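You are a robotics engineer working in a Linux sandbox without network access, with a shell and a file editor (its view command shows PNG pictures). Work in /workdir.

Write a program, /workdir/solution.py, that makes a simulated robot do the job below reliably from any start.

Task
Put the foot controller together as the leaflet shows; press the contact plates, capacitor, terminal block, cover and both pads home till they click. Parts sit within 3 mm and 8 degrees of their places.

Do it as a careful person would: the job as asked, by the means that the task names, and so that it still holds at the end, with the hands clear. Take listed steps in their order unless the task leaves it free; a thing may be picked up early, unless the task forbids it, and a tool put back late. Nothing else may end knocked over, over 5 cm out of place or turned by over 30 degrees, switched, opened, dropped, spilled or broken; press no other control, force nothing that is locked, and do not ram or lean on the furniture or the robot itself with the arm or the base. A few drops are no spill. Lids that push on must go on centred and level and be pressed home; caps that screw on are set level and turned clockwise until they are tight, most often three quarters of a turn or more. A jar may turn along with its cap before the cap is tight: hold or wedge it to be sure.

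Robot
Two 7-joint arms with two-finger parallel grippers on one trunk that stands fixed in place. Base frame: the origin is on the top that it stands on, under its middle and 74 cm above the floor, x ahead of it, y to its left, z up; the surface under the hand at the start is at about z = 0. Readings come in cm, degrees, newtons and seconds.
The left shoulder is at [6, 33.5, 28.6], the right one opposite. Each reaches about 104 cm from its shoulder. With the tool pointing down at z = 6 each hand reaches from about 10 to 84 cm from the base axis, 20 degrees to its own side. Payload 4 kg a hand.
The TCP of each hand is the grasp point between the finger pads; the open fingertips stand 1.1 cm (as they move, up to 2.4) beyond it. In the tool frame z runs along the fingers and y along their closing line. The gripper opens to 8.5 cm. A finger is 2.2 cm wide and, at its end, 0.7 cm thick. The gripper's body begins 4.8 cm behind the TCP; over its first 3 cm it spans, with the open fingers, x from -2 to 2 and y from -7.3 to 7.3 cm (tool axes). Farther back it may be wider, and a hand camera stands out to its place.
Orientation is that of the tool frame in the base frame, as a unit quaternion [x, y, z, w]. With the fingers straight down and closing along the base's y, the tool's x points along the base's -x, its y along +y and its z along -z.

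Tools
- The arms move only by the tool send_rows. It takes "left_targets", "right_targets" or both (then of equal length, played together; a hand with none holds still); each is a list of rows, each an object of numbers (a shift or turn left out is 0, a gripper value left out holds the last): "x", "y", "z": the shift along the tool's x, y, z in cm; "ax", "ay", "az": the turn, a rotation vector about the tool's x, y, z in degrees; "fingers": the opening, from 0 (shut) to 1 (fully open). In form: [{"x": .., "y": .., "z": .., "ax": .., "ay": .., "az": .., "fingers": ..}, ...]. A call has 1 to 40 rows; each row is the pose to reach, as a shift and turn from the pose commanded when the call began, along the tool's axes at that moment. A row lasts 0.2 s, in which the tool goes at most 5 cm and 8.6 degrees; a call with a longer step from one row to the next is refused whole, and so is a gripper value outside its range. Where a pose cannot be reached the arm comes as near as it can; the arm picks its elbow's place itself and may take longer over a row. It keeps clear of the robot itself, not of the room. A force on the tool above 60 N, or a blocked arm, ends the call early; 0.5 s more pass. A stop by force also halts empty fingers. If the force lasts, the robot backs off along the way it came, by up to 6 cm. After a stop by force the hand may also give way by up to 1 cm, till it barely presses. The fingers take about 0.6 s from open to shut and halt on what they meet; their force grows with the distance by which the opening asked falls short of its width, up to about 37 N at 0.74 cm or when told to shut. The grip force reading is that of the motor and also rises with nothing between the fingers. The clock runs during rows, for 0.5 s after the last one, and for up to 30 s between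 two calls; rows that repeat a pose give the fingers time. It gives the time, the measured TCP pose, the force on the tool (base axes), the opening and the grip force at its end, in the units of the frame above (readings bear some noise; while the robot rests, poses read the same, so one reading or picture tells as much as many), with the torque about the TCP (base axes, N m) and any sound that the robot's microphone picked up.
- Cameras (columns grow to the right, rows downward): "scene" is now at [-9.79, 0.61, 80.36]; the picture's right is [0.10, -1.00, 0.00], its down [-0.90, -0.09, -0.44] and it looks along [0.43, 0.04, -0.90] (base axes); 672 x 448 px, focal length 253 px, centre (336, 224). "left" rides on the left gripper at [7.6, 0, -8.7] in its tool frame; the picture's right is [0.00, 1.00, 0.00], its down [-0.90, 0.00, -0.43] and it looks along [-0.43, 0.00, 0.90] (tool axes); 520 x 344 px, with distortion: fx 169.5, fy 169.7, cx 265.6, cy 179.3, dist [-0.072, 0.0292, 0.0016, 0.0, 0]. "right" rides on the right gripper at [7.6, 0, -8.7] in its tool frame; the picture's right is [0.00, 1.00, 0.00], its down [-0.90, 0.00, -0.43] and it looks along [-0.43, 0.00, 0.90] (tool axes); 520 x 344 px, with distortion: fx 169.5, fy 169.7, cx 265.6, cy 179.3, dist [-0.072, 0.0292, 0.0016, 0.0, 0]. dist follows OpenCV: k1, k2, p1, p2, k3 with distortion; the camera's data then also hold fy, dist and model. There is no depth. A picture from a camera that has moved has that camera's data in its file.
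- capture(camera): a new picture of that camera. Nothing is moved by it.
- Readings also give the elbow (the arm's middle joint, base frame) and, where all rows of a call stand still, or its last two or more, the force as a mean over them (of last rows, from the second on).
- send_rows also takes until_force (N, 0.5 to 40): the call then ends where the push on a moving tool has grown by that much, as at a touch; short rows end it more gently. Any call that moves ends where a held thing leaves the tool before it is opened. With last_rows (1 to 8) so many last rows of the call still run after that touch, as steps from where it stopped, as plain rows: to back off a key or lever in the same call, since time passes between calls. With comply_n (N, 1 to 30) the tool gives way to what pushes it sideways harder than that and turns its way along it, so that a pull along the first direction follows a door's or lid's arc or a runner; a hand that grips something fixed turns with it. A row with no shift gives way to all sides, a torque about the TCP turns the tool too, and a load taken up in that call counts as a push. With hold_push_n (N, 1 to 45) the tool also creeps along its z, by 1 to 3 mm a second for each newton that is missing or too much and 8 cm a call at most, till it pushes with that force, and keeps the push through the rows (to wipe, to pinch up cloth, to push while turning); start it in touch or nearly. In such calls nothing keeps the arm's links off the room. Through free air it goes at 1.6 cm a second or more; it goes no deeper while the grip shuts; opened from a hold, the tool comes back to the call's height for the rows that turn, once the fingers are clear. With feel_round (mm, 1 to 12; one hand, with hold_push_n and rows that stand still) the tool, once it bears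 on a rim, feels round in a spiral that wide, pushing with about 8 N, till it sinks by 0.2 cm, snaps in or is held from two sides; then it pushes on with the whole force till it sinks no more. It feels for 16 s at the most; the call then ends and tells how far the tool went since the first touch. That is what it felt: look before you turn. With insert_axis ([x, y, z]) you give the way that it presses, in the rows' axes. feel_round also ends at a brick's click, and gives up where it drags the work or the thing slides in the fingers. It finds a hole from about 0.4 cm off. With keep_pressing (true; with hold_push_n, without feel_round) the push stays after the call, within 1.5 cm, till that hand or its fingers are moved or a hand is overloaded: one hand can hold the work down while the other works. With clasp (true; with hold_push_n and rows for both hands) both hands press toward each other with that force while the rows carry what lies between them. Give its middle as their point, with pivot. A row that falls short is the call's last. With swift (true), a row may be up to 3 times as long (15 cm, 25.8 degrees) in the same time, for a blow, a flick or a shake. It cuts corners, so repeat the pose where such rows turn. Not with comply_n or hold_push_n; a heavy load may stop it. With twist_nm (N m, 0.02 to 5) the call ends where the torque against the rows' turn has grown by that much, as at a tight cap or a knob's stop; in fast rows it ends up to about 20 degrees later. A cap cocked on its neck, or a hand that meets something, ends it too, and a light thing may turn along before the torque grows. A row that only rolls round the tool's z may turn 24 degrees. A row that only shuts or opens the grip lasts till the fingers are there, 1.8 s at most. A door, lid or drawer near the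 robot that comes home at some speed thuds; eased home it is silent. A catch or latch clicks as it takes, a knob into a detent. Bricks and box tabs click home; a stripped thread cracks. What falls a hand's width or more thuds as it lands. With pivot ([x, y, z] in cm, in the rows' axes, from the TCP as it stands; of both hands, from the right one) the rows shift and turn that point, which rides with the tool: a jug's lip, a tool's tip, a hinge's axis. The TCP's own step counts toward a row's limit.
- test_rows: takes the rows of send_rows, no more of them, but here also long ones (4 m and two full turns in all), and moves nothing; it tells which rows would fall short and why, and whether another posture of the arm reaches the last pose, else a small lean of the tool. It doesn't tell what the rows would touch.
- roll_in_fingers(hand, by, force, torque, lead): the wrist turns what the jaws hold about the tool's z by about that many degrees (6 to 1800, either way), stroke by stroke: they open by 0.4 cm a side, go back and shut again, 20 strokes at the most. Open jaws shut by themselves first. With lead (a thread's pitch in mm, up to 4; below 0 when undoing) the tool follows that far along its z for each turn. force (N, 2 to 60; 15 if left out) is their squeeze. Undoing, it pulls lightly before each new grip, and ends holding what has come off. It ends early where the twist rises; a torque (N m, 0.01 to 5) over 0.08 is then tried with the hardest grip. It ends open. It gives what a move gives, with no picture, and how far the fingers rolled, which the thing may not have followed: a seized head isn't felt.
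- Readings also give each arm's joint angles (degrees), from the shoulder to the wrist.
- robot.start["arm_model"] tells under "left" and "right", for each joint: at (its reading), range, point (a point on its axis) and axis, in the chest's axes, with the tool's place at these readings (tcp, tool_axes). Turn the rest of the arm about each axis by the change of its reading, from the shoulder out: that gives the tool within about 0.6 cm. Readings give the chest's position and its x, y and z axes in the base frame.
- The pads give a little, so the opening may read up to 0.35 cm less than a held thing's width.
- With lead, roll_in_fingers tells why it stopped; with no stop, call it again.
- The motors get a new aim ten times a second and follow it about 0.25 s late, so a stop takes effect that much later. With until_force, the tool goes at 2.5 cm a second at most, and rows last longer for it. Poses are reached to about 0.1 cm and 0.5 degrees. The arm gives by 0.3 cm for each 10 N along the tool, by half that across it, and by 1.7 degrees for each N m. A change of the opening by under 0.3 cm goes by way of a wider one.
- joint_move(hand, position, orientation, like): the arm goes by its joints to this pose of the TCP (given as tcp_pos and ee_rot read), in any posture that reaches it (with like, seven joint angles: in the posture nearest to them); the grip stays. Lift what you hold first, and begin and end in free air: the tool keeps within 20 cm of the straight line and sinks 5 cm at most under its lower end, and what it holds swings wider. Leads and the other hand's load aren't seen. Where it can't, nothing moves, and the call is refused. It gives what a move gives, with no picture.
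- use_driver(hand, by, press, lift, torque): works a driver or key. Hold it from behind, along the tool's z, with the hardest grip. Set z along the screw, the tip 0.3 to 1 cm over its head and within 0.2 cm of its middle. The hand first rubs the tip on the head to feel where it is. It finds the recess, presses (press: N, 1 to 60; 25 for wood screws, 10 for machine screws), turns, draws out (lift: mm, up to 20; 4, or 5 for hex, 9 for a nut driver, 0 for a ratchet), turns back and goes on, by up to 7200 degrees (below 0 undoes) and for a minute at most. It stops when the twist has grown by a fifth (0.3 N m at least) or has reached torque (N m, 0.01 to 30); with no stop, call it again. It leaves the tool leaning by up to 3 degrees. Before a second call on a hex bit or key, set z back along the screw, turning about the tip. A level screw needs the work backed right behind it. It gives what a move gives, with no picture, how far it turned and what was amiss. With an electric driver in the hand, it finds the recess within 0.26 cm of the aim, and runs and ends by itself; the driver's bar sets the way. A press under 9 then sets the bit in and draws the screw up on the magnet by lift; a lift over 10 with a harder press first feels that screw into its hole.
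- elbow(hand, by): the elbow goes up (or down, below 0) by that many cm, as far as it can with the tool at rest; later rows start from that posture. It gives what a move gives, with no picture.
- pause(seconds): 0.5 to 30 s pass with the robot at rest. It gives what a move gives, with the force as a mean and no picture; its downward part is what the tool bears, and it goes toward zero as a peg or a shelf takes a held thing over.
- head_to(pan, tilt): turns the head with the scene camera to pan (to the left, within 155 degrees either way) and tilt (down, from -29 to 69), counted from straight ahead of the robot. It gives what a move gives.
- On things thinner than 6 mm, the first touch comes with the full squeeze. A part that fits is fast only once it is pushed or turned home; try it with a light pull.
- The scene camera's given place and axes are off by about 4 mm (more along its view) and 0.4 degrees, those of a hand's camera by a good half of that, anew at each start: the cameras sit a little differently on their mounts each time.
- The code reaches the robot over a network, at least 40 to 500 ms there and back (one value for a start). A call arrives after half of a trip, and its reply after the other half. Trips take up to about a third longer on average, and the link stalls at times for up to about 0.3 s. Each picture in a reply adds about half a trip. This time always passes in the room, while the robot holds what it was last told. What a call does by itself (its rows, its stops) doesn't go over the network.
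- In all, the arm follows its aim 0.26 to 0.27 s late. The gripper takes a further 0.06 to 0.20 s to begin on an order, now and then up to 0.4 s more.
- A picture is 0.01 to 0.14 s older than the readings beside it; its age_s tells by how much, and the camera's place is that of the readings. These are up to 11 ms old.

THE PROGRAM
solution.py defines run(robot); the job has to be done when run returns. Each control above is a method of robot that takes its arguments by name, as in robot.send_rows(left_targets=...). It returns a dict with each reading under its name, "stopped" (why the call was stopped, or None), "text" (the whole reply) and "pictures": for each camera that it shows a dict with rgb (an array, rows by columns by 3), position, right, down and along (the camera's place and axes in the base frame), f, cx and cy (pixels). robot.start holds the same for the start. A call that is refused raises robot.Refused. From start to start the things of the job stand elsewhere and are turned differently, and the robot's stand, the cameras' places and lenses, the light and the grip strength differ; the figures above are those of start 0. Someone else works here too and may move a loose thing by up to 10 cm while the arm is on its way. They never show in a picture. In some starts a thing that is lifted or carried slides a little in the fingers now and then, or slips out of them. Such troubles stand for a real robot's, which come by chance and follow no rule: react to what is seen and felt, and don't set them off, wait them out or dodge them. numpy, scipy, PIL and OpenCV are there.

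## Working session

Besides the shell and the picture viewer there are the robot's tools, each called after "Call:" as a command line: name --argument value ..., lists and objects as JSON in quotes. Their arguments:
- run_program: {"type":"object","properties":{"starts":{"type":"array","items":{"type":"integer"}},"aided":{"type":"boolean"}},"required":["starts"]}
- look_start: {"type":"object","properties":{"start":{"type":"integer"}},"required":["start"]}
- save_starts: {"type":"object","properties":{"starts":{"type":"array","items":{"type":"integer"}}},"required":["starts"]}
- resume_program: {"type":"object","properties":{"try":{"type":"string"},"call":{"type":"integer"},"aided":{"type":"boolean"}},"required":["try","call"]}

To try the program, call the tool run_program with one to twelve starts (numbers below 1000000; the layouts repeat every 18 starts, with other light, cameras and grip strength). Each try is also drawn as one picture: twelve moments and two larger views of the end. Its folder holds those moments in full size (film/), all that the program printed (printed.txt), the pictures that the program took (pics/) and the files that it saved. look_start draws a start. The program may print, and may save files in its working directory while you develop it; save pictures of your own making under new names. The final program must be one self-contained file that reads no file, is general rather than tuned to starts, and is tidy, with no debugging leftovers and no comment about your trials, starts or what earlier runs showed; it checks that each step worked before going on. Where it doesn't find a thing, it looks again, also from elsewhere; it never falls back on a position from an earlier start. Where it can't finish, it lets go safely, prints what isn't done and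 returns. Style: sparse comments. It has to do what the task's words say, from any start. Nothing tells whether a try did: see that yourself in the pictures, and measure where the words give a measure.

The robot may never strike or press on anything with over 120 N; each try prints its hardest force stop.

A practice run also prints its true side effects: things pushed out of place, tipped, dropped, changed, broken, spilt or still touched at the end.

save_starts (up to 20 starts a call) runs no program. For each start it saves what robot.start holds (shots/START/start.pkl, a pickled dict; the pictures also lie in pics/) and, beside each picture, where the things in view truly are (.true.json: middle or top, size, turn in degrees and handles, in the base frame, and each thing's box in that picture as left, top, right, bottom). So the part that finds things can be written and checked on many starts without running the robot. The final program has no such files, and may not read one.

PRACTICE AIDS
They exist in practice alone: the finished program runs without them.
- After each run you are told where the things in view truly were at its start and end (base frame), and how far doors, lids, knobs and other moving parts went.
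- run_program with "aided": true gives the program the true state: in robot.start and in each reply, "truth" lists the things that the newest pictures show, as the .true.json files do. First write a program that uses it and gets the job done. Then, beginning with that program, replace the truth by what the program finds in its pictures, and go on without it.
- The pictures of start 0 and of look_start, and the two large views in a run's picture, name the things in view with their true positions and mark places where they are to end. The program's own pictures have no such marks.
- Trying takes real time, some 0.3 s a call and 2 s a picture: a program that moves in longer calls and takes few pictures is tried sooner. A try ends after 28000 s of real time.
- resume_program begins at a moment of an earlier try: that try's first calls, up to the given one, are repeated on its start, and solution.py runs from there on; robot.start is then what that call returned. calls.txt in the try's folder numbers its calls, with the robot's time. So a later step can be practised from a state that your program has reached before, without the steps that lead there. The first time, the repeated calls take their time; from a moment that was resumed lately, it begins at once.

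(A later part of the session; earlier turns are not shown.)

Call:
run_program --starts '[424,425,426,427,428,429,430,431,432,433,434,435]'

```text
start 424: the program ran to its end; ended at 692 s after 367 calls; force stops 0; side effects: none; picture: runs/044_start424/film.png
truly, at the start (base frame, cm): porcelain block middle [10.6, 20.9, 1.3], turned 138.0 degrees; carbon rod middle [31.4, 35.5, 1.4], turned -90.0 degrees; carbon rod middle [36.4, 35.5, 1.4], turned -90.0 degrees; porcelain plate middle [10.3, 9.7, 0.4], turned -62.0 degrees; return spring middle [13.5, 29.2, 1.1], turned 83.0 degrees; plunger middle [38.4, 7.4, 1.7], turned -156.0 degrees; contact plate middle [44.6, 34.8, 1.1], turned -3.0 degrees; contact plate middle [24.5, 27.4, 1.1], turned 34.0 degrees; capacitor middle [41.6, 23.0, 1.0], turned -118.0 degrees; terminal block middle [17.1, 12.0, 0.9], turned 164.0 degrees; controller cover middle [21.9, -8.3, 2.0], turned 166.0 degrees; toe pad middle [35.3, -5.5, 0.6], turned 56.0 degrees; heel pad middle [41.4, -14.4, 0.6], turned 32.0 degrees; controller base middle [26.4, 12.0, 1.3], turned -90.0 degrees; folded blue t-shirt middle [23.6, 53.5, 3.1], turned -89.0 degrees; controller leaflet middle [59.0, 14.5, 13.3], turned -93.0 degrees
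truly, at the end (base frame, cm): porcelain block middle [26.4, 15.1, 2.0], turned -90.0 degrees; carbon rod middle [27.7, 15.3, 1.9], turned 90.0 degrees; plunger middle [26.3, 7.1, 3.2], turned -115.0 degrees; contact plate middle [26.4, 11.7, 2.4], turned -90.0 degrees; capacitor middle [29.3, 7.2, 1.7], turned 90.0 degrees; controller cover middle [26.4, 12.0, 3.1], turned -90.0 degrees; toe pad middle [26.3, 7.1, 4.7], turned 44.0 degrees; heel pad middle [26.4, 13.5, 4.9], turned 90.0 degrees; top end bell middle [24.9, -70.0, 2.5], turned -90.0 degrees; folded blue t-shirt middle [23.6, 53.5, 3.1], turned -89.0 degrees; red sock middle [27.1, 76.2, 0.7], its own corners (two of the hem, then the upper outer ends) [[13.8, 88.8, 1.5], [22.6, 69.3, 0.3], [44.6, 67.9, 0.8], [44.6, 75.4, 1.3]], the middle of its top edge [25.3, 78.4, 0.5], 100% lying open; red sock middle [27.1, 76.3, 0.2], its own corners (two of the hem, then the upper outer ends) [[13.6, 89.1, 0.5], [22.5, 69.3, 0.1], [44.7, 67.9, 0.2], [44.6, 75.6, 0.2]], the middle of its top edge [25.3, 78.6, 0.1], 100% lying open; folded blue t-shirt middle [23.9, 53.9, 1.0], turned -91.0 degrees; bronze bush middle [31.9, -43.5, 0.9], turned -90.0 degrees; stud sleeve middle [39.9, -41.1, 4.5], turned -90.0 degrees; new gear middle [24.4, -94.5, 0.8], turned -90.0 degrees
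The foot controller is assembled.

start 425: the program ran to its end; ended at 599 s after 329 calls; force stops 0; side effects: none; picture: runs/044_start425/film.png
truly, at the start (base frame, cm): porcelain block middle [53.2, 61.9, 1.3], turned 135.0 degrees; carbon rod middle [75.3, 51.9, 1.4], turned -136.0 degrees; carbon rod middle [79.1, 48.9, 1.4], turned -135.0 degrees; porcelain plate middle [45.9, 47.5, 0.4], turned 72.0 degrees; return spring middle [65.8, 49.7, 1.1], turned 105.0 degrees; plunger middle [62.5, 26.2, 1.7], turned -152.0 degrees; contact plate middle [61.0, 68.1, 1.1], turned 138.0 degrees; contact plate middle [68.4, 37.0, 1.1], turned 82.0 degrees; capacitor middle [59.6, 51.3, 1.0], turned -142.0 degrees; terminal block middle [91.3, 40.0, 0.9], turned -10.0 degrees; controller cover middle [39.6, 29.0, 2.0], turned -26.0 degrees; toe pad middle [29.3, 22.6, 0.6], turned 77.0 degrees; heel pad middle [50.5, 17.0, 0.6], turned 5.0 degrees; armature middle [36.6, 1.4, 6.7], turned -135.0 degrees; stud sleeve middle [31.5, -3.7, 4.5], turned -135.0 degrees; stud sleeve middle [27.4, -7.8, 4.5], turned -135.0 degrees
truly, at the end (base frame, cm): controller cover middle [55.4, 39.3, 3.1], turned -135.0 degrees; toe pad middle [51.9, 35.9, 4.7], turned 2.0 degrees; heel pad middle [56.4, 40.3, 4.9], turned 45.0 degrees; stud sleeve middle [31.5, -3.7, 4.5], turned -135.0 degrees; stud sleeve middle [27.4, -7.8, 4.5], turned -135.0 degrees; motor leaflet middle [31.7, -31.0, 13.3], turned -135.0 degrees; armature middle [36.6, 1.4, 6.7], turned -135.0 degrees; bronze bush middle [24.0, 0.1, 0.9], turned -135.0 degrees; bronze bush middle [20.1, -3.8, 0.9], turned -135.0 degrees; oil ring middle [28.4, 4.5, 0.4], turned -135.0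 degrees; studded end bell middle [16.9, 6.4, 6.0], turned -135.0 degrees; field ring middle [25.7, 14.6, 2.6], turned -135.0 degrees; thrust collar middle [19.4, -12.3, 0.4], turned -135.0 degrees; oil ring middle [33.2, 9.3, 0.4], turned -135.0 degrees
The foot controller is assembled.

start 426: the program ran to its end; ended at 728 s after 424 calls; force stops 0; side effects: none; picture: runs/044_start426/film.png
truly, at the start (base frame, cm): porcelain block middle [23.9, 33.6, 1.3], turned -48.0 degrees; carbon rod middle [31.4, 40.5, 1.4], turned -90.0 degrees; carbon rod middle [36.4, 40.5, 1.4], turned -90.0 degrees; porcelain plate middle [39.2, 23.7, 0.4], turned -173.0 degrees; return spring middle [15.3, 3.8, 1.1], turned -98.0 degrees; plunger middle [36.7, -6.7, 1.7], turned -80.0 degrees; contact plate middle [41.4, 32.3, 1.1], turned 120.0 degrees; contact plate middle [48.3, 16.4, 1.1], turned -117.0 degrees; capacitor middle [9.7, 21.6, 1.0], turned 111.0 degrees; terminal block middle [25.6, 2.6, 0.9], turned -16.0 degrees; controller cover middle [16.9, -7.8, 2.0], turned 13.0 degrees; toe pad middle [41.5, 7.3, 0.6], turned -59.0 degrees; heel pad middle [44.7, -13.9, 0.6], turned -17.0 degrees; folded blue t-shirt middle [23.6, 58.5, 3.1], turned -89.0 degrees; folded blue t-shirt middle [23.9, 58.9, 1.0], turned -91.0 degrees; controller base middle [26.4, 17.0, 1.3], turned -90.0 degrees
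truly, at the end (base frame, cm): porcelain block middle [26.3, 20.1, 2.0], turned -90.0 degrees; carbon rod middle [27.7, 20.2, 1.9], turned -90.0 degrees; carbon rod middle [25.0, 20.2, 1.9], turned -90.0 degrees; porcelain plate middle [26.3, 20.2, 2.9], turned -90.0 degrees; contact plate middle [26.3, 23.5, 2.4], turned 89.0 degrees; capacitor middle [29.3, 12.1, 1.7], turned -90.0 degrees; controller cover middle [26.4, 16.9, 3.1], turned -90.0 degrees; toe pad middle [26.5, 12.1, 4.7], turned -60.0 degrees; heel pad middle [26.4, 18.4, 4.9], turned 90.0 degrees; top end bell middle [24.9, -65.0, 2.5], turned -90.0 degrees; folded blue t-shirt middle [23.6, 58.5, 3.1], turned -89.0 degrees; folded blue t-shirt middle [23.9, 58.9, 1.0], turned -91.0 degrees; red sock middle [27.1, 81.2, 0.7], its own corners (two of the hem, then the upper outer ends) [[13.8, 93.8, 1.5], [22.6, 74.3, 0.3], [44.6, 72.9, 0.8], [44.6, 80.4, 1.3]], the middle of its top edge [25.3, 83.4, 0.5], 100% lying open; red sock middle [27.1, 81.3, 0.2], its own corners (two of the hem, then the upper outer ends) [[13.6, 94.1, 0.5], [22.5, 74.3, 0.1], [44.7, 72.9, 0.2], [44.6, 80.6, 0.2]], the middle of its top edge [25.3, 83.6, 0.1], 100% lying open; new gear middle [24.4, -89.5, 0.8], turned -90.0 degrees; scrap tray middle [37.4, -88.5, 1.1], turned -88.0 degrees
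The contact plate: a catch does not hold.
The spring: it does not go in.
The foot controller is assembled.

start 427: the program ran to its end; ended at 759 s after 372 calls; force stops 0; side effects: none; picture: runs/044_start427/film.png
truly, at the start (base frame, cm): porcelain block middle [38.7, 22.7, 1.3], turned -163.0 degrees; carbon rod middle [31.4, 35.5, 1.4], turned -90.0 degrees; carbon rod middle [36.4, 35.5, 1.4], turned -90.0 degrees; porcelain plate middle [4.7, 15.6, 0.4], turned 128.0 degrees; return spring middle [47.2, 26.7, 1.1], turned 56.0 degrees; plunger middle [15.5, 0.1, 1.7], turned 44.0 degrees; contact plate middle [42.3, 30.3, 1.1], turned -74.0 degrees; contact plate middle [39.8, 15.7, 1.1], turned 94.0 degrees; capacitor middle [18.2, 19.2, 1.0], turned -134.0 degrees; terminal block middle [46.6, 34.4, 0.9], turned -166.0 degrees; controller cover middle [27.6, -12.0, 2.0], turned 112.0 degrees; toe pad middle [48.4, -9.3, 0.6], turned 153.0 degrees; heel pad middle [42.2, 2.6, 0.6], turned 11.0 degrees; controller base middle [26.4, 12.0, 1.3], turned -90.0 degrees; controller leaflet middle [60.1, 16.1, 13.3], turned -90.0 degrees; red sock middle [27.1, 76.2, 0.7], its own corners (two of the hem, then the upper outer ends) [[13.8, 88.8, 1.5], [22.6, 69.3, 0.3], [44.6, 67.9, 0.8], [44.6, 75.4, 1.3]], the middle of its top edge [25.3, 78.4, 0.5], 100% lying open
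truly, at the end (base frame, cm): porcelain block middle [26.4, 15.2, 2.0], turned -90.0 degrees; carbon rod middle [27.7, 15.3, 1.9], turned -90.0 degrees; porcelain plate middle [26.4, 15.1, 2.9], turned 90.0 degrees; plunger middle [26.4, 7.2, 3.2], turned -161.0 degrees; contact plate middle [26.4, 11.8, 2.4], turned -89.0 degrees; capacitor middle [29.3, 7.2, 1.7], turned 90.0 degrees; terminal block middle [23.5, 7.2, 1.6], turned -90.0 degrees; controller cover middle [26.4, 12.0, 3.1], turned -90.0 degrees; toe pad middle [26.4, 7.2, 4.7], turned 154.0 degrees; heel pad middle [26.4, 13.5, 4.9], turned 90.0 degrees; top end bell middle [24.9, -70.0, 2.5], turned -90.0 degrees; folded blue t-shirt middle [23.6, 53.5, 3.1], turned -89.0 degrees; red sock middle [27.1, 76.2, 0.7], its own corners (two of the hem, then the upper outer ends) [[13.8, 88.8, 1.5], [22.6, 69.3, 0.3], [44.6, 67.9, 0.8], [44.6, 75.4, 1.3]], the middle of its top edge [25.3, 78.4, 0.5], 100% lying open; red sock middle [27.1, 76.3, 0.2], its own corners (two of the hem, then the upper outer ends) [[13.6, 89.1, 0.5], [22.5, 69.3, 0.1], [44.7, 67.9, 0.2], [44.6, 75.6, 0.2]], the middle of its top edge [25.3, 78.6, 0.1], 100% lying open; folded blue t-shirt middle [23.9, 53.9, 1.0], turned -91.0 degrees; thrust collar middle [37.4, -50.0, 0.4], turned -90.0 degrees
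The foot controller is assembled.

start 428: the program ran to its end; ended at 507 s after 303 calls; force stops 0; side effects: none; picture: runs/044_start428/film.png
truly, at the start (base frame, cm): porcelain block middle [8.8, 9.4, 1.3], turned 64.0 degrees; carbon rod middle [26.4, 35.5, 1.4], turned -90.0 degrees; carbon rod middle [31.4, 35.5, 1.4], turned -90.0 degrees; porcelain plate middle [9.0, 22.1, 0.4], turned -28.0 degrees; return spring middle [15.4, 23.2, 1.1], turned -34.0 degrees; plunger middle [39.4, 23.8, 1.7], turned 19.0 degrees; contact plate middle [37.0, 2.7, 1.1], turned 108.0 degrees; contact plate middle [34.4, 29.0, 1.1], turned -170.0 degrees; capacitor middle [26.3, 26.2, 1.0], turned 97.0 degrees; terminal block middle [39.5, -6.8, 0.9], turned -102.0 degrees; controller cover middle [20.6, -9.6, 2.0], turned -141.0 degrees; toe pad middle [35.0, -16.0, 0.6], turned 148.0 degrees; heel pad middle [38.6, 11.6, 0.6], turned 155.0 degrees; controller leaflet middle [54.6, 9.4, 13.3], turned -93.0 degrees; armature middle [34.9, -28.1, 6.7], turned -90.0 degrees; controller base middle [21.4, 12.0, 1.3], turned -90.0 degrees
truly, at the end (base frame, cm): porcelain block middle [21.4, 15.2, 2.0], turned 90.0 degrees; carbon rod middle [20.1, 15.1, 1.9], turned 90.0 degrees; carbon rod middle [22.7, 15.2, 1.9], turned 90.0 degrees; porcelain plate middle [21.4, 15.2, 2.9], turned 90.0 degrees; return spring middle [21.4, 7.2, 1.8], turned 18.0 degrees; plunger middle [21.4, 7.2, 3.2], turned 125.0 degrees; contact plate middle [21.4, 11.8, 2.4], turned 90.0 degrees; contact plate middle [21.4, 18.6, 2.4], turned -90.0 degrees; capacitor middle [24.3, 7.2, 1.7], turned 90.0 degrees; terminal block middle [18.5, 7.2, 1.6], turned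 -90.0 degrees; controller cover middle [21.4, 12.0, 3.1], turned -90.0 degrees; toe pad middle [21.4, 7.2, 4.7], turned 90.0 degrees; heel pad middle [21.4, 13.5, 4.9], turned -90.0 degrees; top end bell middle [19.9, -70.0, 2.5], turned -90.0 degrees; red sock middle [22.1, 76.2, 0.7], its own corners (two of the hem, then the upper outer ends) [[8.8, 88.8, 1.5], [17.6, 69.3, 0.3], [39.6, 67.9, 0.8], [39.6, 75.4, 1.3]], the middle of its top edge [20.3, 78.4, 0.5], 100% lying open; red sock middle [22.1, 76.3, 0.2], its own corners (two of the hem, then the upper outer ends) [[8.6, 89.1, 0.5], [17.5, 69.3, 0.1], [39.7, 67.9, 0.2], [39.6, 75.6, 0.2]], the middle of its top edge [20.3, 78.6, 0.1], 100% lying open
The foot controller is assembled.

start 429: the program ran to its end; ended at 1062 s after 512 calls; force stops 0; side effects: none; picture: runs/044_start429/film.png
truly, at the start (base frame, cm): porcelain block middle [23.0, 35.4, 1.3], turned -79.0 degrees; carbon rod middle [31.4, 35.5, 1.4], turned -90.0 degrees; carbon rod middle [36.4, 35.5, 1.4], turned -90.0 degrees; porcelain plate middle [43.1, 7.9, 0.4], turned -174.0 degrees; return spring middle [17.1, 28.9, 1.1], turned -79.0 degrees; plunger middle [32.1, -14.9, 1.7], turned 66.0 degrees; contact plate middle [11.7, 7.8, 1.1], turned -124.0 degrees; contact plate middle [17.7, 33.8, 1.1], turned 4.0 degrees; capacitor middle [43.0, 27.9, 1.0], turned -122.0 degrees; terminal block middle [28.6, -8.2, 0.9], turned -6.0 degrees; controller cover middle [13.8, -12.9, 2.0], turned -14.0 degrees; toe pad middle [15.7, 2.4, 0.6], turned 161.0 degrees; heel pad middle [39.0, -19.3, 0.6], turned -99.0 degrees; controller leaflet middle [59.8, 6.9, 13.3], turned -91.0 degrees; armature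 middle [39.9, -28.1, 6.7], turned -90.0 degrees; controller base middle [26.4, 12.0, 1.3], turned -90.0 degrees
truly, at the end (base frame, cm): porcelain block middle [26.4, 15.2, 2.0], turned -90.0 degrees; porcelain plate middle [26.4, 15.3, 2.9], turned -90.0 degrees; plunger middle [26.4, 7.1, 3.2], turned 134.0 degrees; contact plate middle [26.4, 11.8, 2.4], turned -90.0 degrees; capacitor middle [29.3, 7.2, 1.7], turned -90.0 degrees; terminal block middle [23.5, 7.2, 1.6], turned 90.0 degrees; controller cover middle [26.4, 12.0, 3.1], turned -90.0 degrees; toe pad middle [26.4, 7.1, 4.7], turned 148.0 degrees; heel pad middle [26.4, 13.5, 4.9], turned -90.0 degrees; top end bell middle [24.9, -70.0, 2.5], turned -90.0 degrees; folded blue t-shirt middle [23.6, 53.5, 3.1], turned -89.0 degrees; red sock middle [27.1, 76.2, 0.7], its own corners (two of the hem, then the upper outer ends) [[13.7, 88.8, 1.5], [22.5, 69.3, 0.3], [44.6, 67.9, 0.8], [44.5, 75.4, 1.3]], the middle of its top edge [25.3, 78.5, 0.5], 100% lying open; red sock middle [27.1, 76.3, 0.2], its own corners (two of the hem, then the upper outer ends) [[13.6, 89.1, 0.5], [22.5, 69.3, 0.1], [44.7, 67.9, 0.2], [44.6, 75.6, 0.2]], the middle of its top edge [25.2, 78.6, 0.1], 100% lying open; folded blue t-shirt middle [23.9, 53.9, 1.0], turned -91.0 degrees; bronze bush middle [31.9, -43.5, 0.9], turned -90.0 degrees; stud sleeve middle [39.9, -41.1, 4.5], turned -90.0 degrees
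The porcelain block: it does not go in.
The spring: it does not go in.
The plunger: it slipped out.
The foot controller is assembled.

start 430: the program ran to its end; ended at 704 s after 394 calls; force stops 0; side effects: none; picture: runs/044_start430/film.png
truly, at the start (base frame, cm): porcelain block middle [35.1, 25.8, 1.3], turned -22.0 degrees; carbon rod middle [31.4, 35.5, 1.4], turned -90.0 degrees; carbon rod middle [36.4, 35.5, 1.4], turned -90.0 degrees; porcelain plate middle [47.4, 40.3, 0.4], turned -163.0 degrees; return spring middle [39.7, -9.8, 1.1], turned -3.0 degrees; plunger middle [42.1, 16.3, 1.7], turned -46.0 degrees; contact plate middle [7.9, 20.3, 1.1], turned -71.0 degrees; contact plate middle [36.0, 14.6, 1.1], turned 88.0 degrees; capacitor middle [19.9, 31.3, 1.0], turned -134.0 degrees; terminal block middle [41.0, -5.6, 0.9], turned -38.0 degrees; controller cover middle [23.2, -7.4, 2.0], turned -26.0 degrees; toe pad middle [37.1, -17.1, 0.6], turned 79.0 degrees; heel pad middle [48.3, -21.9, 0.6], turned -79.0 degrees; controller base middle [26.4, 12.0, 1.3], turned -90.0 degrees; controller leaflet middle [60.4, 12.1, 13.3], turned -88.0 degrees; armature middle [39.9, -28.1, 6.7], turned -90.0 degrees
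truly, at the end (base frame, cm): porcelain block middle [26.4, 15.1, 2.0], turned -90.0 degrees; porcelain plate middle [26.4, 15.1, 2.9], turned -90.0 degrees; plunger middle [26.4, 7.1, 3.2], turned 52.0 degrees; contact plate middle [26.4, 11.7, 2.4], turned 89.0 degrees; contact plate middle [26.5, 18.5, 2.4], turned 88.0 degrees; controller cover middle [26.5, 12.0, 3.1], turned -90.0 degrees; toe pad middle [26.4, 7.1, 4.7], turned 151.0 degrees; heel pad middle [26.5, 13.5, 4.9], turned -90.0 degrees; top end bell middle [24.9, -70.0, 2.5], turned -90.0 degrees; folded blue t-shirt middle [23.6, 53.5, 3.1], turned -89.0 degrees; red sock middle [27.1, 76.2, 0.7], its own corners (two of the hem, then the upper outer ends) [[13.7, 88.8, 1.5], [22.5, 69.3, 0.3], [44.6, 67.9, 0.8], [44.5, 75.4, 1.3]], the middle of its top edge [25.3, 78.5, 0.5], 100% lying open; red sock middle [27.1, 76.3, 0.2], its own corners (two of the hem, then the upper outer ends) [[13.6, 89.1, 0.5], [22.5, 69.3, 0.1], [44.7, 67.9, 0.2], [44.6, 75.6, 0.2]], the middle of its top edge [25.2, 78.6, 0.1], 100% lying open; folded blue t-shirt middle [23.9, 53.9, 1.0], turned -91.0 degrees; thrust collar middle [37.4, -50.0, 0.4], turned -90.0 degrees; bronze bush middle [31.9, -43.5, 0.9], turned -90.0 degrees; stud sleeve middle [39.9, -41.1, 4.5], turned -90.0 degrees
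The foot controller is assembled.

start 431: the program ran to its end; ended at 633 s after 377 calls; force stops 0; side effects: none; picture: runs/044_start431/film.png
truly, at the start (base frame, cm): porcelain block middle [14.5, 25.9, 1.3], turned -92.0 degrees; carbon rod middle [31.4, 36.0, 1.4], turned -90.0 degrees; carbon rod middle [36.4, 35.5, 1.4], turned -90.0 degrees; porcelain plate middle [39.3, 20.2, 0.4], turned 96.0 degrees; return spring middle [22.2, 0.0, 1.1], turned -158.0 degrees; plunger middle [42.1, 1.3, 1.7], turned 176.0 degrees; contact plate middle [28.5, 31.3, 1.1], turned -10.0 degrees; contact plate middle [42.7, 36.1, 1.1], turned -127.0 degrees; capacitor middle [45.1, 21.6, 1.0], turned 133.0 degrees; terminal block middle [15.3, 4.9, 0.9], turned -151.0 degrees; controller cover middle [20.0, -12.6, 2.0], turned -23.0 degrees; toe pad middle [40.3, 13.2, 0.6], turned 5.0 degrees; heel pad middle [38.1, -9.4, 0.6], turned 38.0 degrees; controller base middle [26.4, 12.0, 1.3], turned -90.0 degrees; controller leaflet middle [62.1, 14.1, 13.3], turned -90.0 degrees; folded blue t-shirt middle [23.6, 53.5, 3.1], turned -89.0 degrees
truly, at the end (base frame, cm): porcelain block middle [26.4, 15.1, 2.0], turned -90.0 degrees; porcelain plate middle [26.3, 15.0, 2.9], turned 90.0 degrees; plunger middle [26.4, 7.2, 3.2], turned -152.0 degrees; contact plate middle [26.4, 18.5, 2.4], turned -91.0 degrees; contact plate middle [26.4, 11.7, 2.4], turned 89.0 degrees; capacitor middle [29.3, 7.1, 1.7], turned 91.0 degrees; terminal block middle [23.5, 7.1, 1.6], turned 91.0 degrees; controller cover middle [26.4, 11.9, 3.1], turned -90.0 degrees; toe pad middle [26.4, 7.2, 4.7], turned 61.0 degrees; heel pad middle [26.4, 13.4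, 4.9], turned 90.0 degrees; top end bell middle [24.9, -70.0, 2.5], turned -90.0 degrees; folded blue t-shirt middle [23.6, 53.5, 3.1], turned -89.0 degrees; red sock middle [27.1, 76.2, 0.7], its own corners (two of the hem, then the upper outer ends) [[13.8, 88.8, 1.5], [22.6, 69.3, 0.3], [44.6, 67.9, 0.8], [44.6, 75.4, 1.3]], the middle of its top edge [25.3, 78.4, 0.5], 100% lying open; red sock middle [27.1, 76.3, 0.2], its own corners (two of the hem, then the upper outer ends) [[13.6, 89.1, 0.5], [22.5, 69.3, 0.1], [44.7, 67.9, 0.2], [44.6, 75.6, 0.2]], the middle of its top edge [25.3, 78.6, 0.1], 100% lying open; folded blue t-shirt middle [23.9, 53.9, 1.0], turned -91.0 degrees; thrust collar middle [37.4, -50.0, 0.4], turned -90.0 degrees
The foot controller is assembled.

start 432: the program ran to its end; ended at 558 s after 353 calls; force stops 0; side effects: none; picture: runs/044_start432/film.png
truly, at the start (base frame, cm): porcelain block middle [16.2, 16.2, 1.3], turned -111.0 degrees; carbon rod middle [31.4, 35.5, 1.4], turned -90.0 degrees; carbon rod middle [36.4, 35.5, 1.4], turned -90.0 degrees; porcelain plate middle [42.1, 28.7, 0.4], turned 19.0 degrees; return spring middle [42.6, 5.4, 1.1], turned -77.0 degrees; plunger middle [40.9, 0.4, 1.7], turned -98.0 degrees; contact plate middle [34.4, 4.3, 1.1], turned 62.0 degrees; contact plate middle [34.3, 24.1, 1.1], turned -110.0 degrees; capacitor middle [45.8, 11.3, 1.0], turned 121.0 degrees; terminal block middle [25.5, 25.2, 0.9], turned -52.0 degrees; controller cover middle [19.5, -9.8, 2.0], turned 101.0 degrees; toe pad middle [44.0, -9.1, 0.6], turned -74.0 degrees; heel pad middle [31.8, -12.3, 0.6], turned 14.0 degrees; controller leaflet middle [59.9, 10.8, 13.3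], turned -89.0 degrees; controller base middle [26.4, 12.0, 1.3], turned -90.0 degrees; armature middle [39.9, -28.1, 6.7], turned -90.0 degrees
truly, at the end (base frame, cm): capacitor middle [29.3, 7.2, 1.7], turned 91.0 degrees; terminal block middle [23.5, 7.2, 1.6], turned -90.0 degrees; controller cover middle [26.4, 12.0, 3.1], turned -90.0 degrees; toe pad middle [26.4, 7.2, 4.7], turned -14.0 degrees; heel pad middle [26.4, 13.5, 4.9], turned -90.0 degrees; top end bell middle [24.9, -70.0, 2.5], turned -90.0 degrees; folded blue t-shirt middle [23.6, 53.5, 3.1], turned -89.0 degrees; red sock middle [27.1, 76.2, 0.7], its own corners (two of the hem, then the upper outer ends) [[13.8, 88.8, 1.5], [22.6, 69.3, 0.3], [44.6, 67.9, 0.8], [44.6, 75.4, 1.3]], the middle of its top edge [25.3, 78.4, 0.5], 100% lying open; red sock middle [27.1, 76.3, 0.2], its own corners (two of the hem, then the upper outer ends) [[13.6, 89.1, 0.5], [22.5, 69.3, 0.1], [44.7, 67.9, 0.2], [44.6, 75.6, 0.2]], the middle of its top edge [25.3, 78.6, 0.1], 100% lying open; folded blue t-shirt middle [23.9, 53.9, 1.0], turned -91.0 degrees; bronze bush middle [31.9, -43.5, 0.9], turned -90.0 degrees; stud sleeve middle [39.9, -41.1, 4.5], turned -90.0 degrees; new gear middle [24.4, -94.5, 0.8], turned -90.0 degrees; motor leaflet middle [59.3, -54.5, 13.3], turned -90.0 degrees; scrap tray middle [37.4, -93.5, 1.1], turned -88.0 degrees; studded end bell middle [22.4, -38.5, 6.0], turned -90.0 degrees
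The foot controller is assembled.

start 433: the program ran to its end; ended at 593 s after 360 calls; force stops 0; side effects: none; picture: runs/044_start433/film.png
truly, at the start (base frame, cm): porcelain block middle [41.6, 26.7, 1.3], turned 14.0 degrees; carbon rod middle [31.4, 35.5, 1.4], turned -90.0 degrees; carbon rod middle [36.4, 35.5, 1.4], turned -90.0 degrees; porcelain plate middle [42.8, 35.3, 0.4], turned -87.0 degrees; return spring middle [12.7, 2.6, 1.1], turned 132.0 degrees; plunger middle [32.1, 25.1, 1.7], turned 61.0 degrees; contact plate middle [13.3, 15.3, 1.1], turned -55.0 degrees; contact plate middle [20.4, 33.8, 1.1], turned -75.0 degrees; capacitor middle [33.6, -17.6, 1.0], turned 123.0 degrees; terminal block middle [44.6, 19.5, 0.9], turned -28.0 degrees; controller cover middle [18.5, -12.7, 2.0], turned 176.0 degrees; toe pad middle [20.4, -2.0, 0.6], turned 108.0 degrees; heel pad middle [35.0, -5.9, 0.6], turned -14.0 degrees; controller leaflet middle [59.1, 4.0, 13.3], turned -85.0 degrees; controller base middle [26.4, 12.0, 1.3], turned -90.0 degrees; folded blue t-shirt middle [23.6, 53.5, 3.1], turned -89.0 degrees
truly, at the end (base frame, cm): porcelain block middle [26.4, 15.1, 2.0], turned 90.0 degrees; porcelain plate middle [26.3, 15.2, 2.9], turned 90.0 degrees; plunger middle [26.3, 7.2, 3.2], turned 152.0 degrees; contact plate middle [26.4, 18.5, 2.4], turned -91.0 degrees; contact plate middle [26.4, 11.7, 2.4], turned -91.0 degrees; capacitor middle [29.3, 7.2, 1.7], turned 90.0 degrees; terminal block middle [23.5, 7.2, 1.6], turned -91.0 degrees; controller cover middle [26.4, 12.0, 3.1], turned -90.0 degrees; toe pad middle [26.3, 7.2, 4.7], turned 74.0 degrees; heel pad middle [26.4, 13.5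, 4.9], turned 90.0 degrees; top end bell middle [24.9, -70.0, 2.5], turned -90.0 degrees; red sock middle [27.1, 76.2, 0.7], its own corners (two of the hem, then the upper outer ends) [[13.8, 88.8, 1.5], [22.6, 69.3, 0.3], [44.6, 67.9, 0.8], [44.6, 75.4, 1.3]], the middle of its top edge [25.3, 78.4, 0.5], 100% lying open; folded blue t-shirt middle [23.6, 53.5, 3.1], turned -89.0 degrees; red sock middle [27.1, 76.3, 0.2], its own corners (two of the hem, then the upper outer ends) [[13.6, 89.1, 0.5], [22.5, 69.3, 0.1], [44.7, 67.9, 0.2], [44.6, 75.6, 0.2]], the middle of its top edge [25.3, 78.6, 0.1], 100% lying open; folded blue t-shirt middle [23.9, 53.9, 1.0], turned -91.0 degrees; thrust collar middle [37.4, -50.0, 0.4], turned -90.0 degrees
The foot controller is assembled.

start 434: the program ran to its end; ended at 559 s after 354 calls; force stops 0; side effects: none; picture: runs/044_start434/film.png
truly, at the start (base frame, cm): porcelain block middle [11.2, 20.5, 1.3], turned 93.0 degrees; carbon rod middle [31.4, 35.5, 1.4], turned -90.0 degrees; carbon rod middle [36.4, 35.5, 1.4], turned -90.0 degrees; porcelain plate middle [16.2, 10.8, 0.4], turned -23.0 degrees; return spring middle [40.0, 15.6, 1.1], turned 93.0 degrees; plunger middle [44.7, -9.7, 1.7], turned 150.0 degrees; contact plate middle [37.5, -3.4, 1.1], turned 108.0 degrees; contact plate middle [35.3, 15.5, 1.1], turned 61.0 degrees; capacitor middle [8.7, 5.3, 1.0], turned -166.0 degrees; terminal block middle [34.6, 23.6, 0.9], turned -120.0 degrees; controller cover middle [24.3, -13.6, 2.0], turned 20.0 degrees; toe pad middle [44.5, 7.5, 0.6], turned 137.0 degrees; heel pad middle [36.6, 9.4, 0.6], turned 172.0 degrees; controller leaflet middle [60.0, 9.3, 13.3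], turned -90.0 degrees; controller base middle [26.4, 12.0, 1.3], turned -90.0 degrees; armature middle [39.9, -28.1, 6.7], turned -90.0 degrees
truly, at the end (base frame, cm): porcelain block middle [26.4, 15.2, 2.0], turned 90.0 degrees; porcelain plate middle [26.5, 15.3, 2.9], turned -90.0 degrees; plunger middle [26.4, 7.2, 3.2], turned -150.0 degrees; contact plate middle [26.4, 11.8, 2.4], turned 90.0 degrees; contact plate middle [26.4, 18.6, 2.4], turned 90.0 degrees; terminal block middle [23.5, 7.2, 1.6], turned -90.0 degrees; controller cover middle [26.3, 12.0, 3.1], turned -90.0 degrees; toe pad middle [26.4, 7.2, 4.7], turned 115.0 degrees; heel pad middle [26.3, 13.5, 4.9], turned -90.0 degrees; top end bell middle [24.9, -70.0, 2.5], turned -90.0 degrees; folded blue t-shirt middle [23.6, 53.5, 3.1], turned -89.0 degrees; red sock middle [27.1, 76.2, 0.7], its own corners (two of the hem, then the upper outer ends) [[13.7, 88.8, 1.5], [22.5, 69.3, 0.3], [44.6, 67.9, 0.8], [44.5, 75.4, 1.3]], the middle of its top edge [25.3, 78.5, 0.5], 100% lying open; red sock middle [27.1, 76.3, 0.2], its own corners (two of the hem, then the upper outer ends) [[13.6, 89.1, 0.5], [22.5, 69.3, 0.1], [44.7, 67.9, 0.2], [44.6, 75.6, 0.2]], the middle of its top edge [25.2, 78.6, 0.1], 100% lying open; folded blue t-shirt middle [23.9, 53.9, 1.0], turned -91.0 degrees; thrust collar middle [37.4, -50.0, 0.4], turned -90.0 degrees; bronze bush middle [31.9, -43.5, 0.9], turned -90.0 degrees
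The foot controller is assembled.

start 435: the program ran to its end; ended at 461 s after 321 calls; force stops 0; side effects: none; picture: runs/044_start435/film.png
truly, at the start (base frame, cm): porcelain block middle [52.4, 60.4, 1.3], turned 37.0 degrees; carbon rod middle [75.6, 52.4, 1.4], turned -135.0 degrees; carbon rod middle [79.1, 48.9, 1.4], turned -135.0 degrees; porcelain plate middle [79.8, 37.3, 0.4], turned -71.0 degrees; return spring middle [33.9, 42.9, 1.1], turned -112.0 degrees; plunger middle [71.5, 39.7, 1.7], turned 143.0 degrees; contact plate middle [66.1, 51.7, 1.1], turned -53.0 degrees; contact plate middle [71.8, 45.3, 1.1], turned 34.0 degrees; capacitor middle [60.8, 53.2, 1.0], turned -59.0 degrees; terminal block middle [75.4, 31.7, 0.9], turned -91.0 degrees; controller cover middle [36.8, 27.5, 2.0], turned -44.0 degrees; toe pad middle [41.3, 45.3, 0.6], turned 100.0 degrees; heel pad middle [53.4, 23.5, 0.6], turned -3.0 degrees; armature middle [36.6, 1.4, 6.7], turned -135.0 degrees; stud sleeve middle [31.5, -3.7, 4.5], turned -135.0 degrees; oil ring middle [33.2, 9.3, 0.4], turned -135.0 degrees
truly, at the end (base frame, cm): plunger middle [52.0, 35.9, 3.2], turned 135.0 degrees; capacitor middle [54.1, 33.9, 1.7], turned -135.0 degrees; controller cover middle [55.5, 39.3, 3.1], turned -135.0 degrees; toe pad middle [52.0, 35.9, 4.7], turned 109.0 degrees; heel pad middle [56.5, 40.4, 4.9], turned 45.0 degrees; stud sleeve middle [31.5, -3.7, 4.5], turned -135.0 degrees; stud sleeve middle [27.4, -7.8, 4.5], turned -135.0 degrees; armature middle [36.6, 1.4, 6.7], turned -135.0 degrees; motor leaflet middle [31.7, -31.0, 13.3], turned -135.0 degrees; bronze bush middle [24.0, 0.1, 0.9], turned -135.0 degrees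; bronze bush middle [20.1, -3.8, 0.9], turned -135.0 degrees; oil ring middle [28.4, 4.5, 0.4], turned -135.0 degrees; studded end bell middle [16.9, 6.4, 6.0], turned -135.0 degrees; field ring middle [25.7, 14.6, 2.6], turned -135.0 degrees; thrust collar middle [19.4, -12.3, 0.4], turned -135.0 degrees; oil ring middle [33.2, 9.3, 0.4], turned -135.0 degrees
The capacitor: it is not where it was.
The foot controller is assembled.
```

```bash
cd /workdir && python3 dev/verify.py 044 && cmp solution.py runs/044_start435/solution.py && echo same
```

```text
424 rod 0.12cm/0deg; rod 0.07cm/0deg; spring 0.08cm; plate 0.25cm/0deg; plunger 0.18cm
425 rod 0.03cm/0deg; rod 0.11cm/0deg; spring 0.07cm; plate 0.09cm/0deg; plunger 0.14cm
426 rod 0.11cm/0deg; rod 0.19cm/0deg; spring 0.09cm; plate 0.08cm/0deg; plunger 0.14cm
427 rod 0.10cm/0deg; rod 0.04cm/0deg; spring 0.10cm; plate 0.28cm/1deg; plunger 0.17cm
428 rod 0.24cm/0deg; rod 0.08cm/0deg; spring 0.08cm; plate 0.15cm/0deg; plunger 0.24cm
429 rod 0.02cm/1deg; rod 0.14cm/0deg; spring 0.10cm; plate 0.23cm/0deg; plunger 0.16cm
430 rod 0.12cm/1deg; rod 0.12cm/0deg; spring 0.07cm; plate 0.17cm/0deg; plunger 0.17cm
431 rod 0.10cm/0deg; rod 0.06cm/1deg; spring 0.11cm; plate 0.10cm/0deg; plunger 0.24cm
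432 rod 0.10cm/1deg; rod 0.07cm/2deg; spring 0.12cm; plate 0.11cm/0deg; plunger 0.15cm
433 rod 0.04cm/0deg; rod 0.13cm/0deg; spring 0.20cm; plate 0.18cm/1deg; plunger 0.27cm
434 rod 0.06cm/0deg; rod 0.08cm/0deg; spring 0.06cm; plate 0.15cm/0deg; plunger 0.03cm
435 rod 0.06cm/0deg; rod 0.07cm/0deg; spring 0.18cm; plate 0.20cm/1deg; plunger 0.06cm
same
```

View /workdir/tmp/a.png

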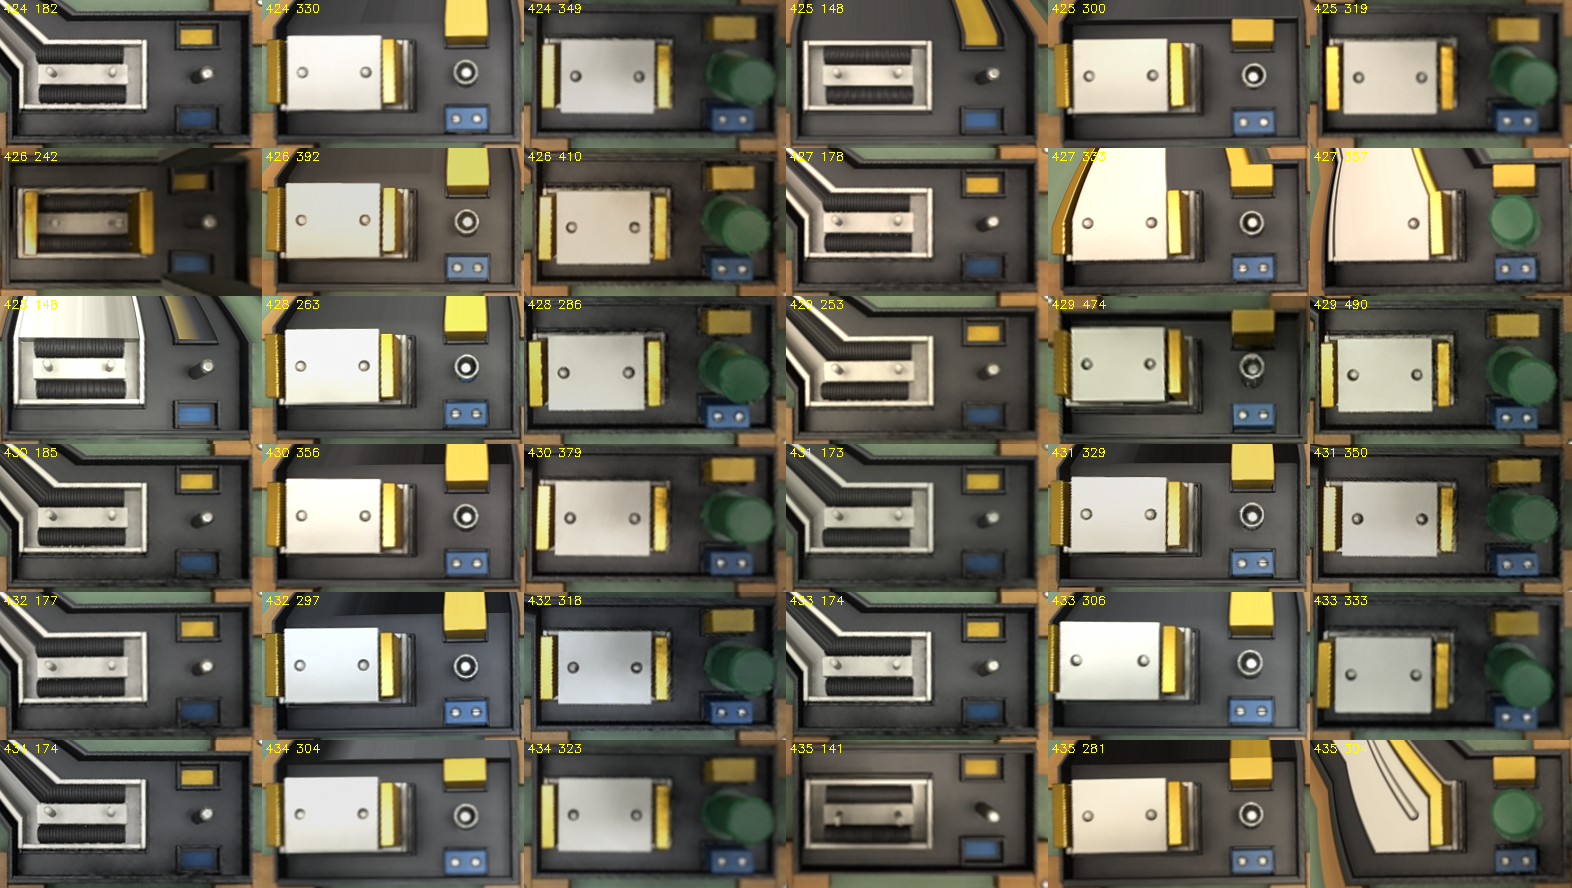

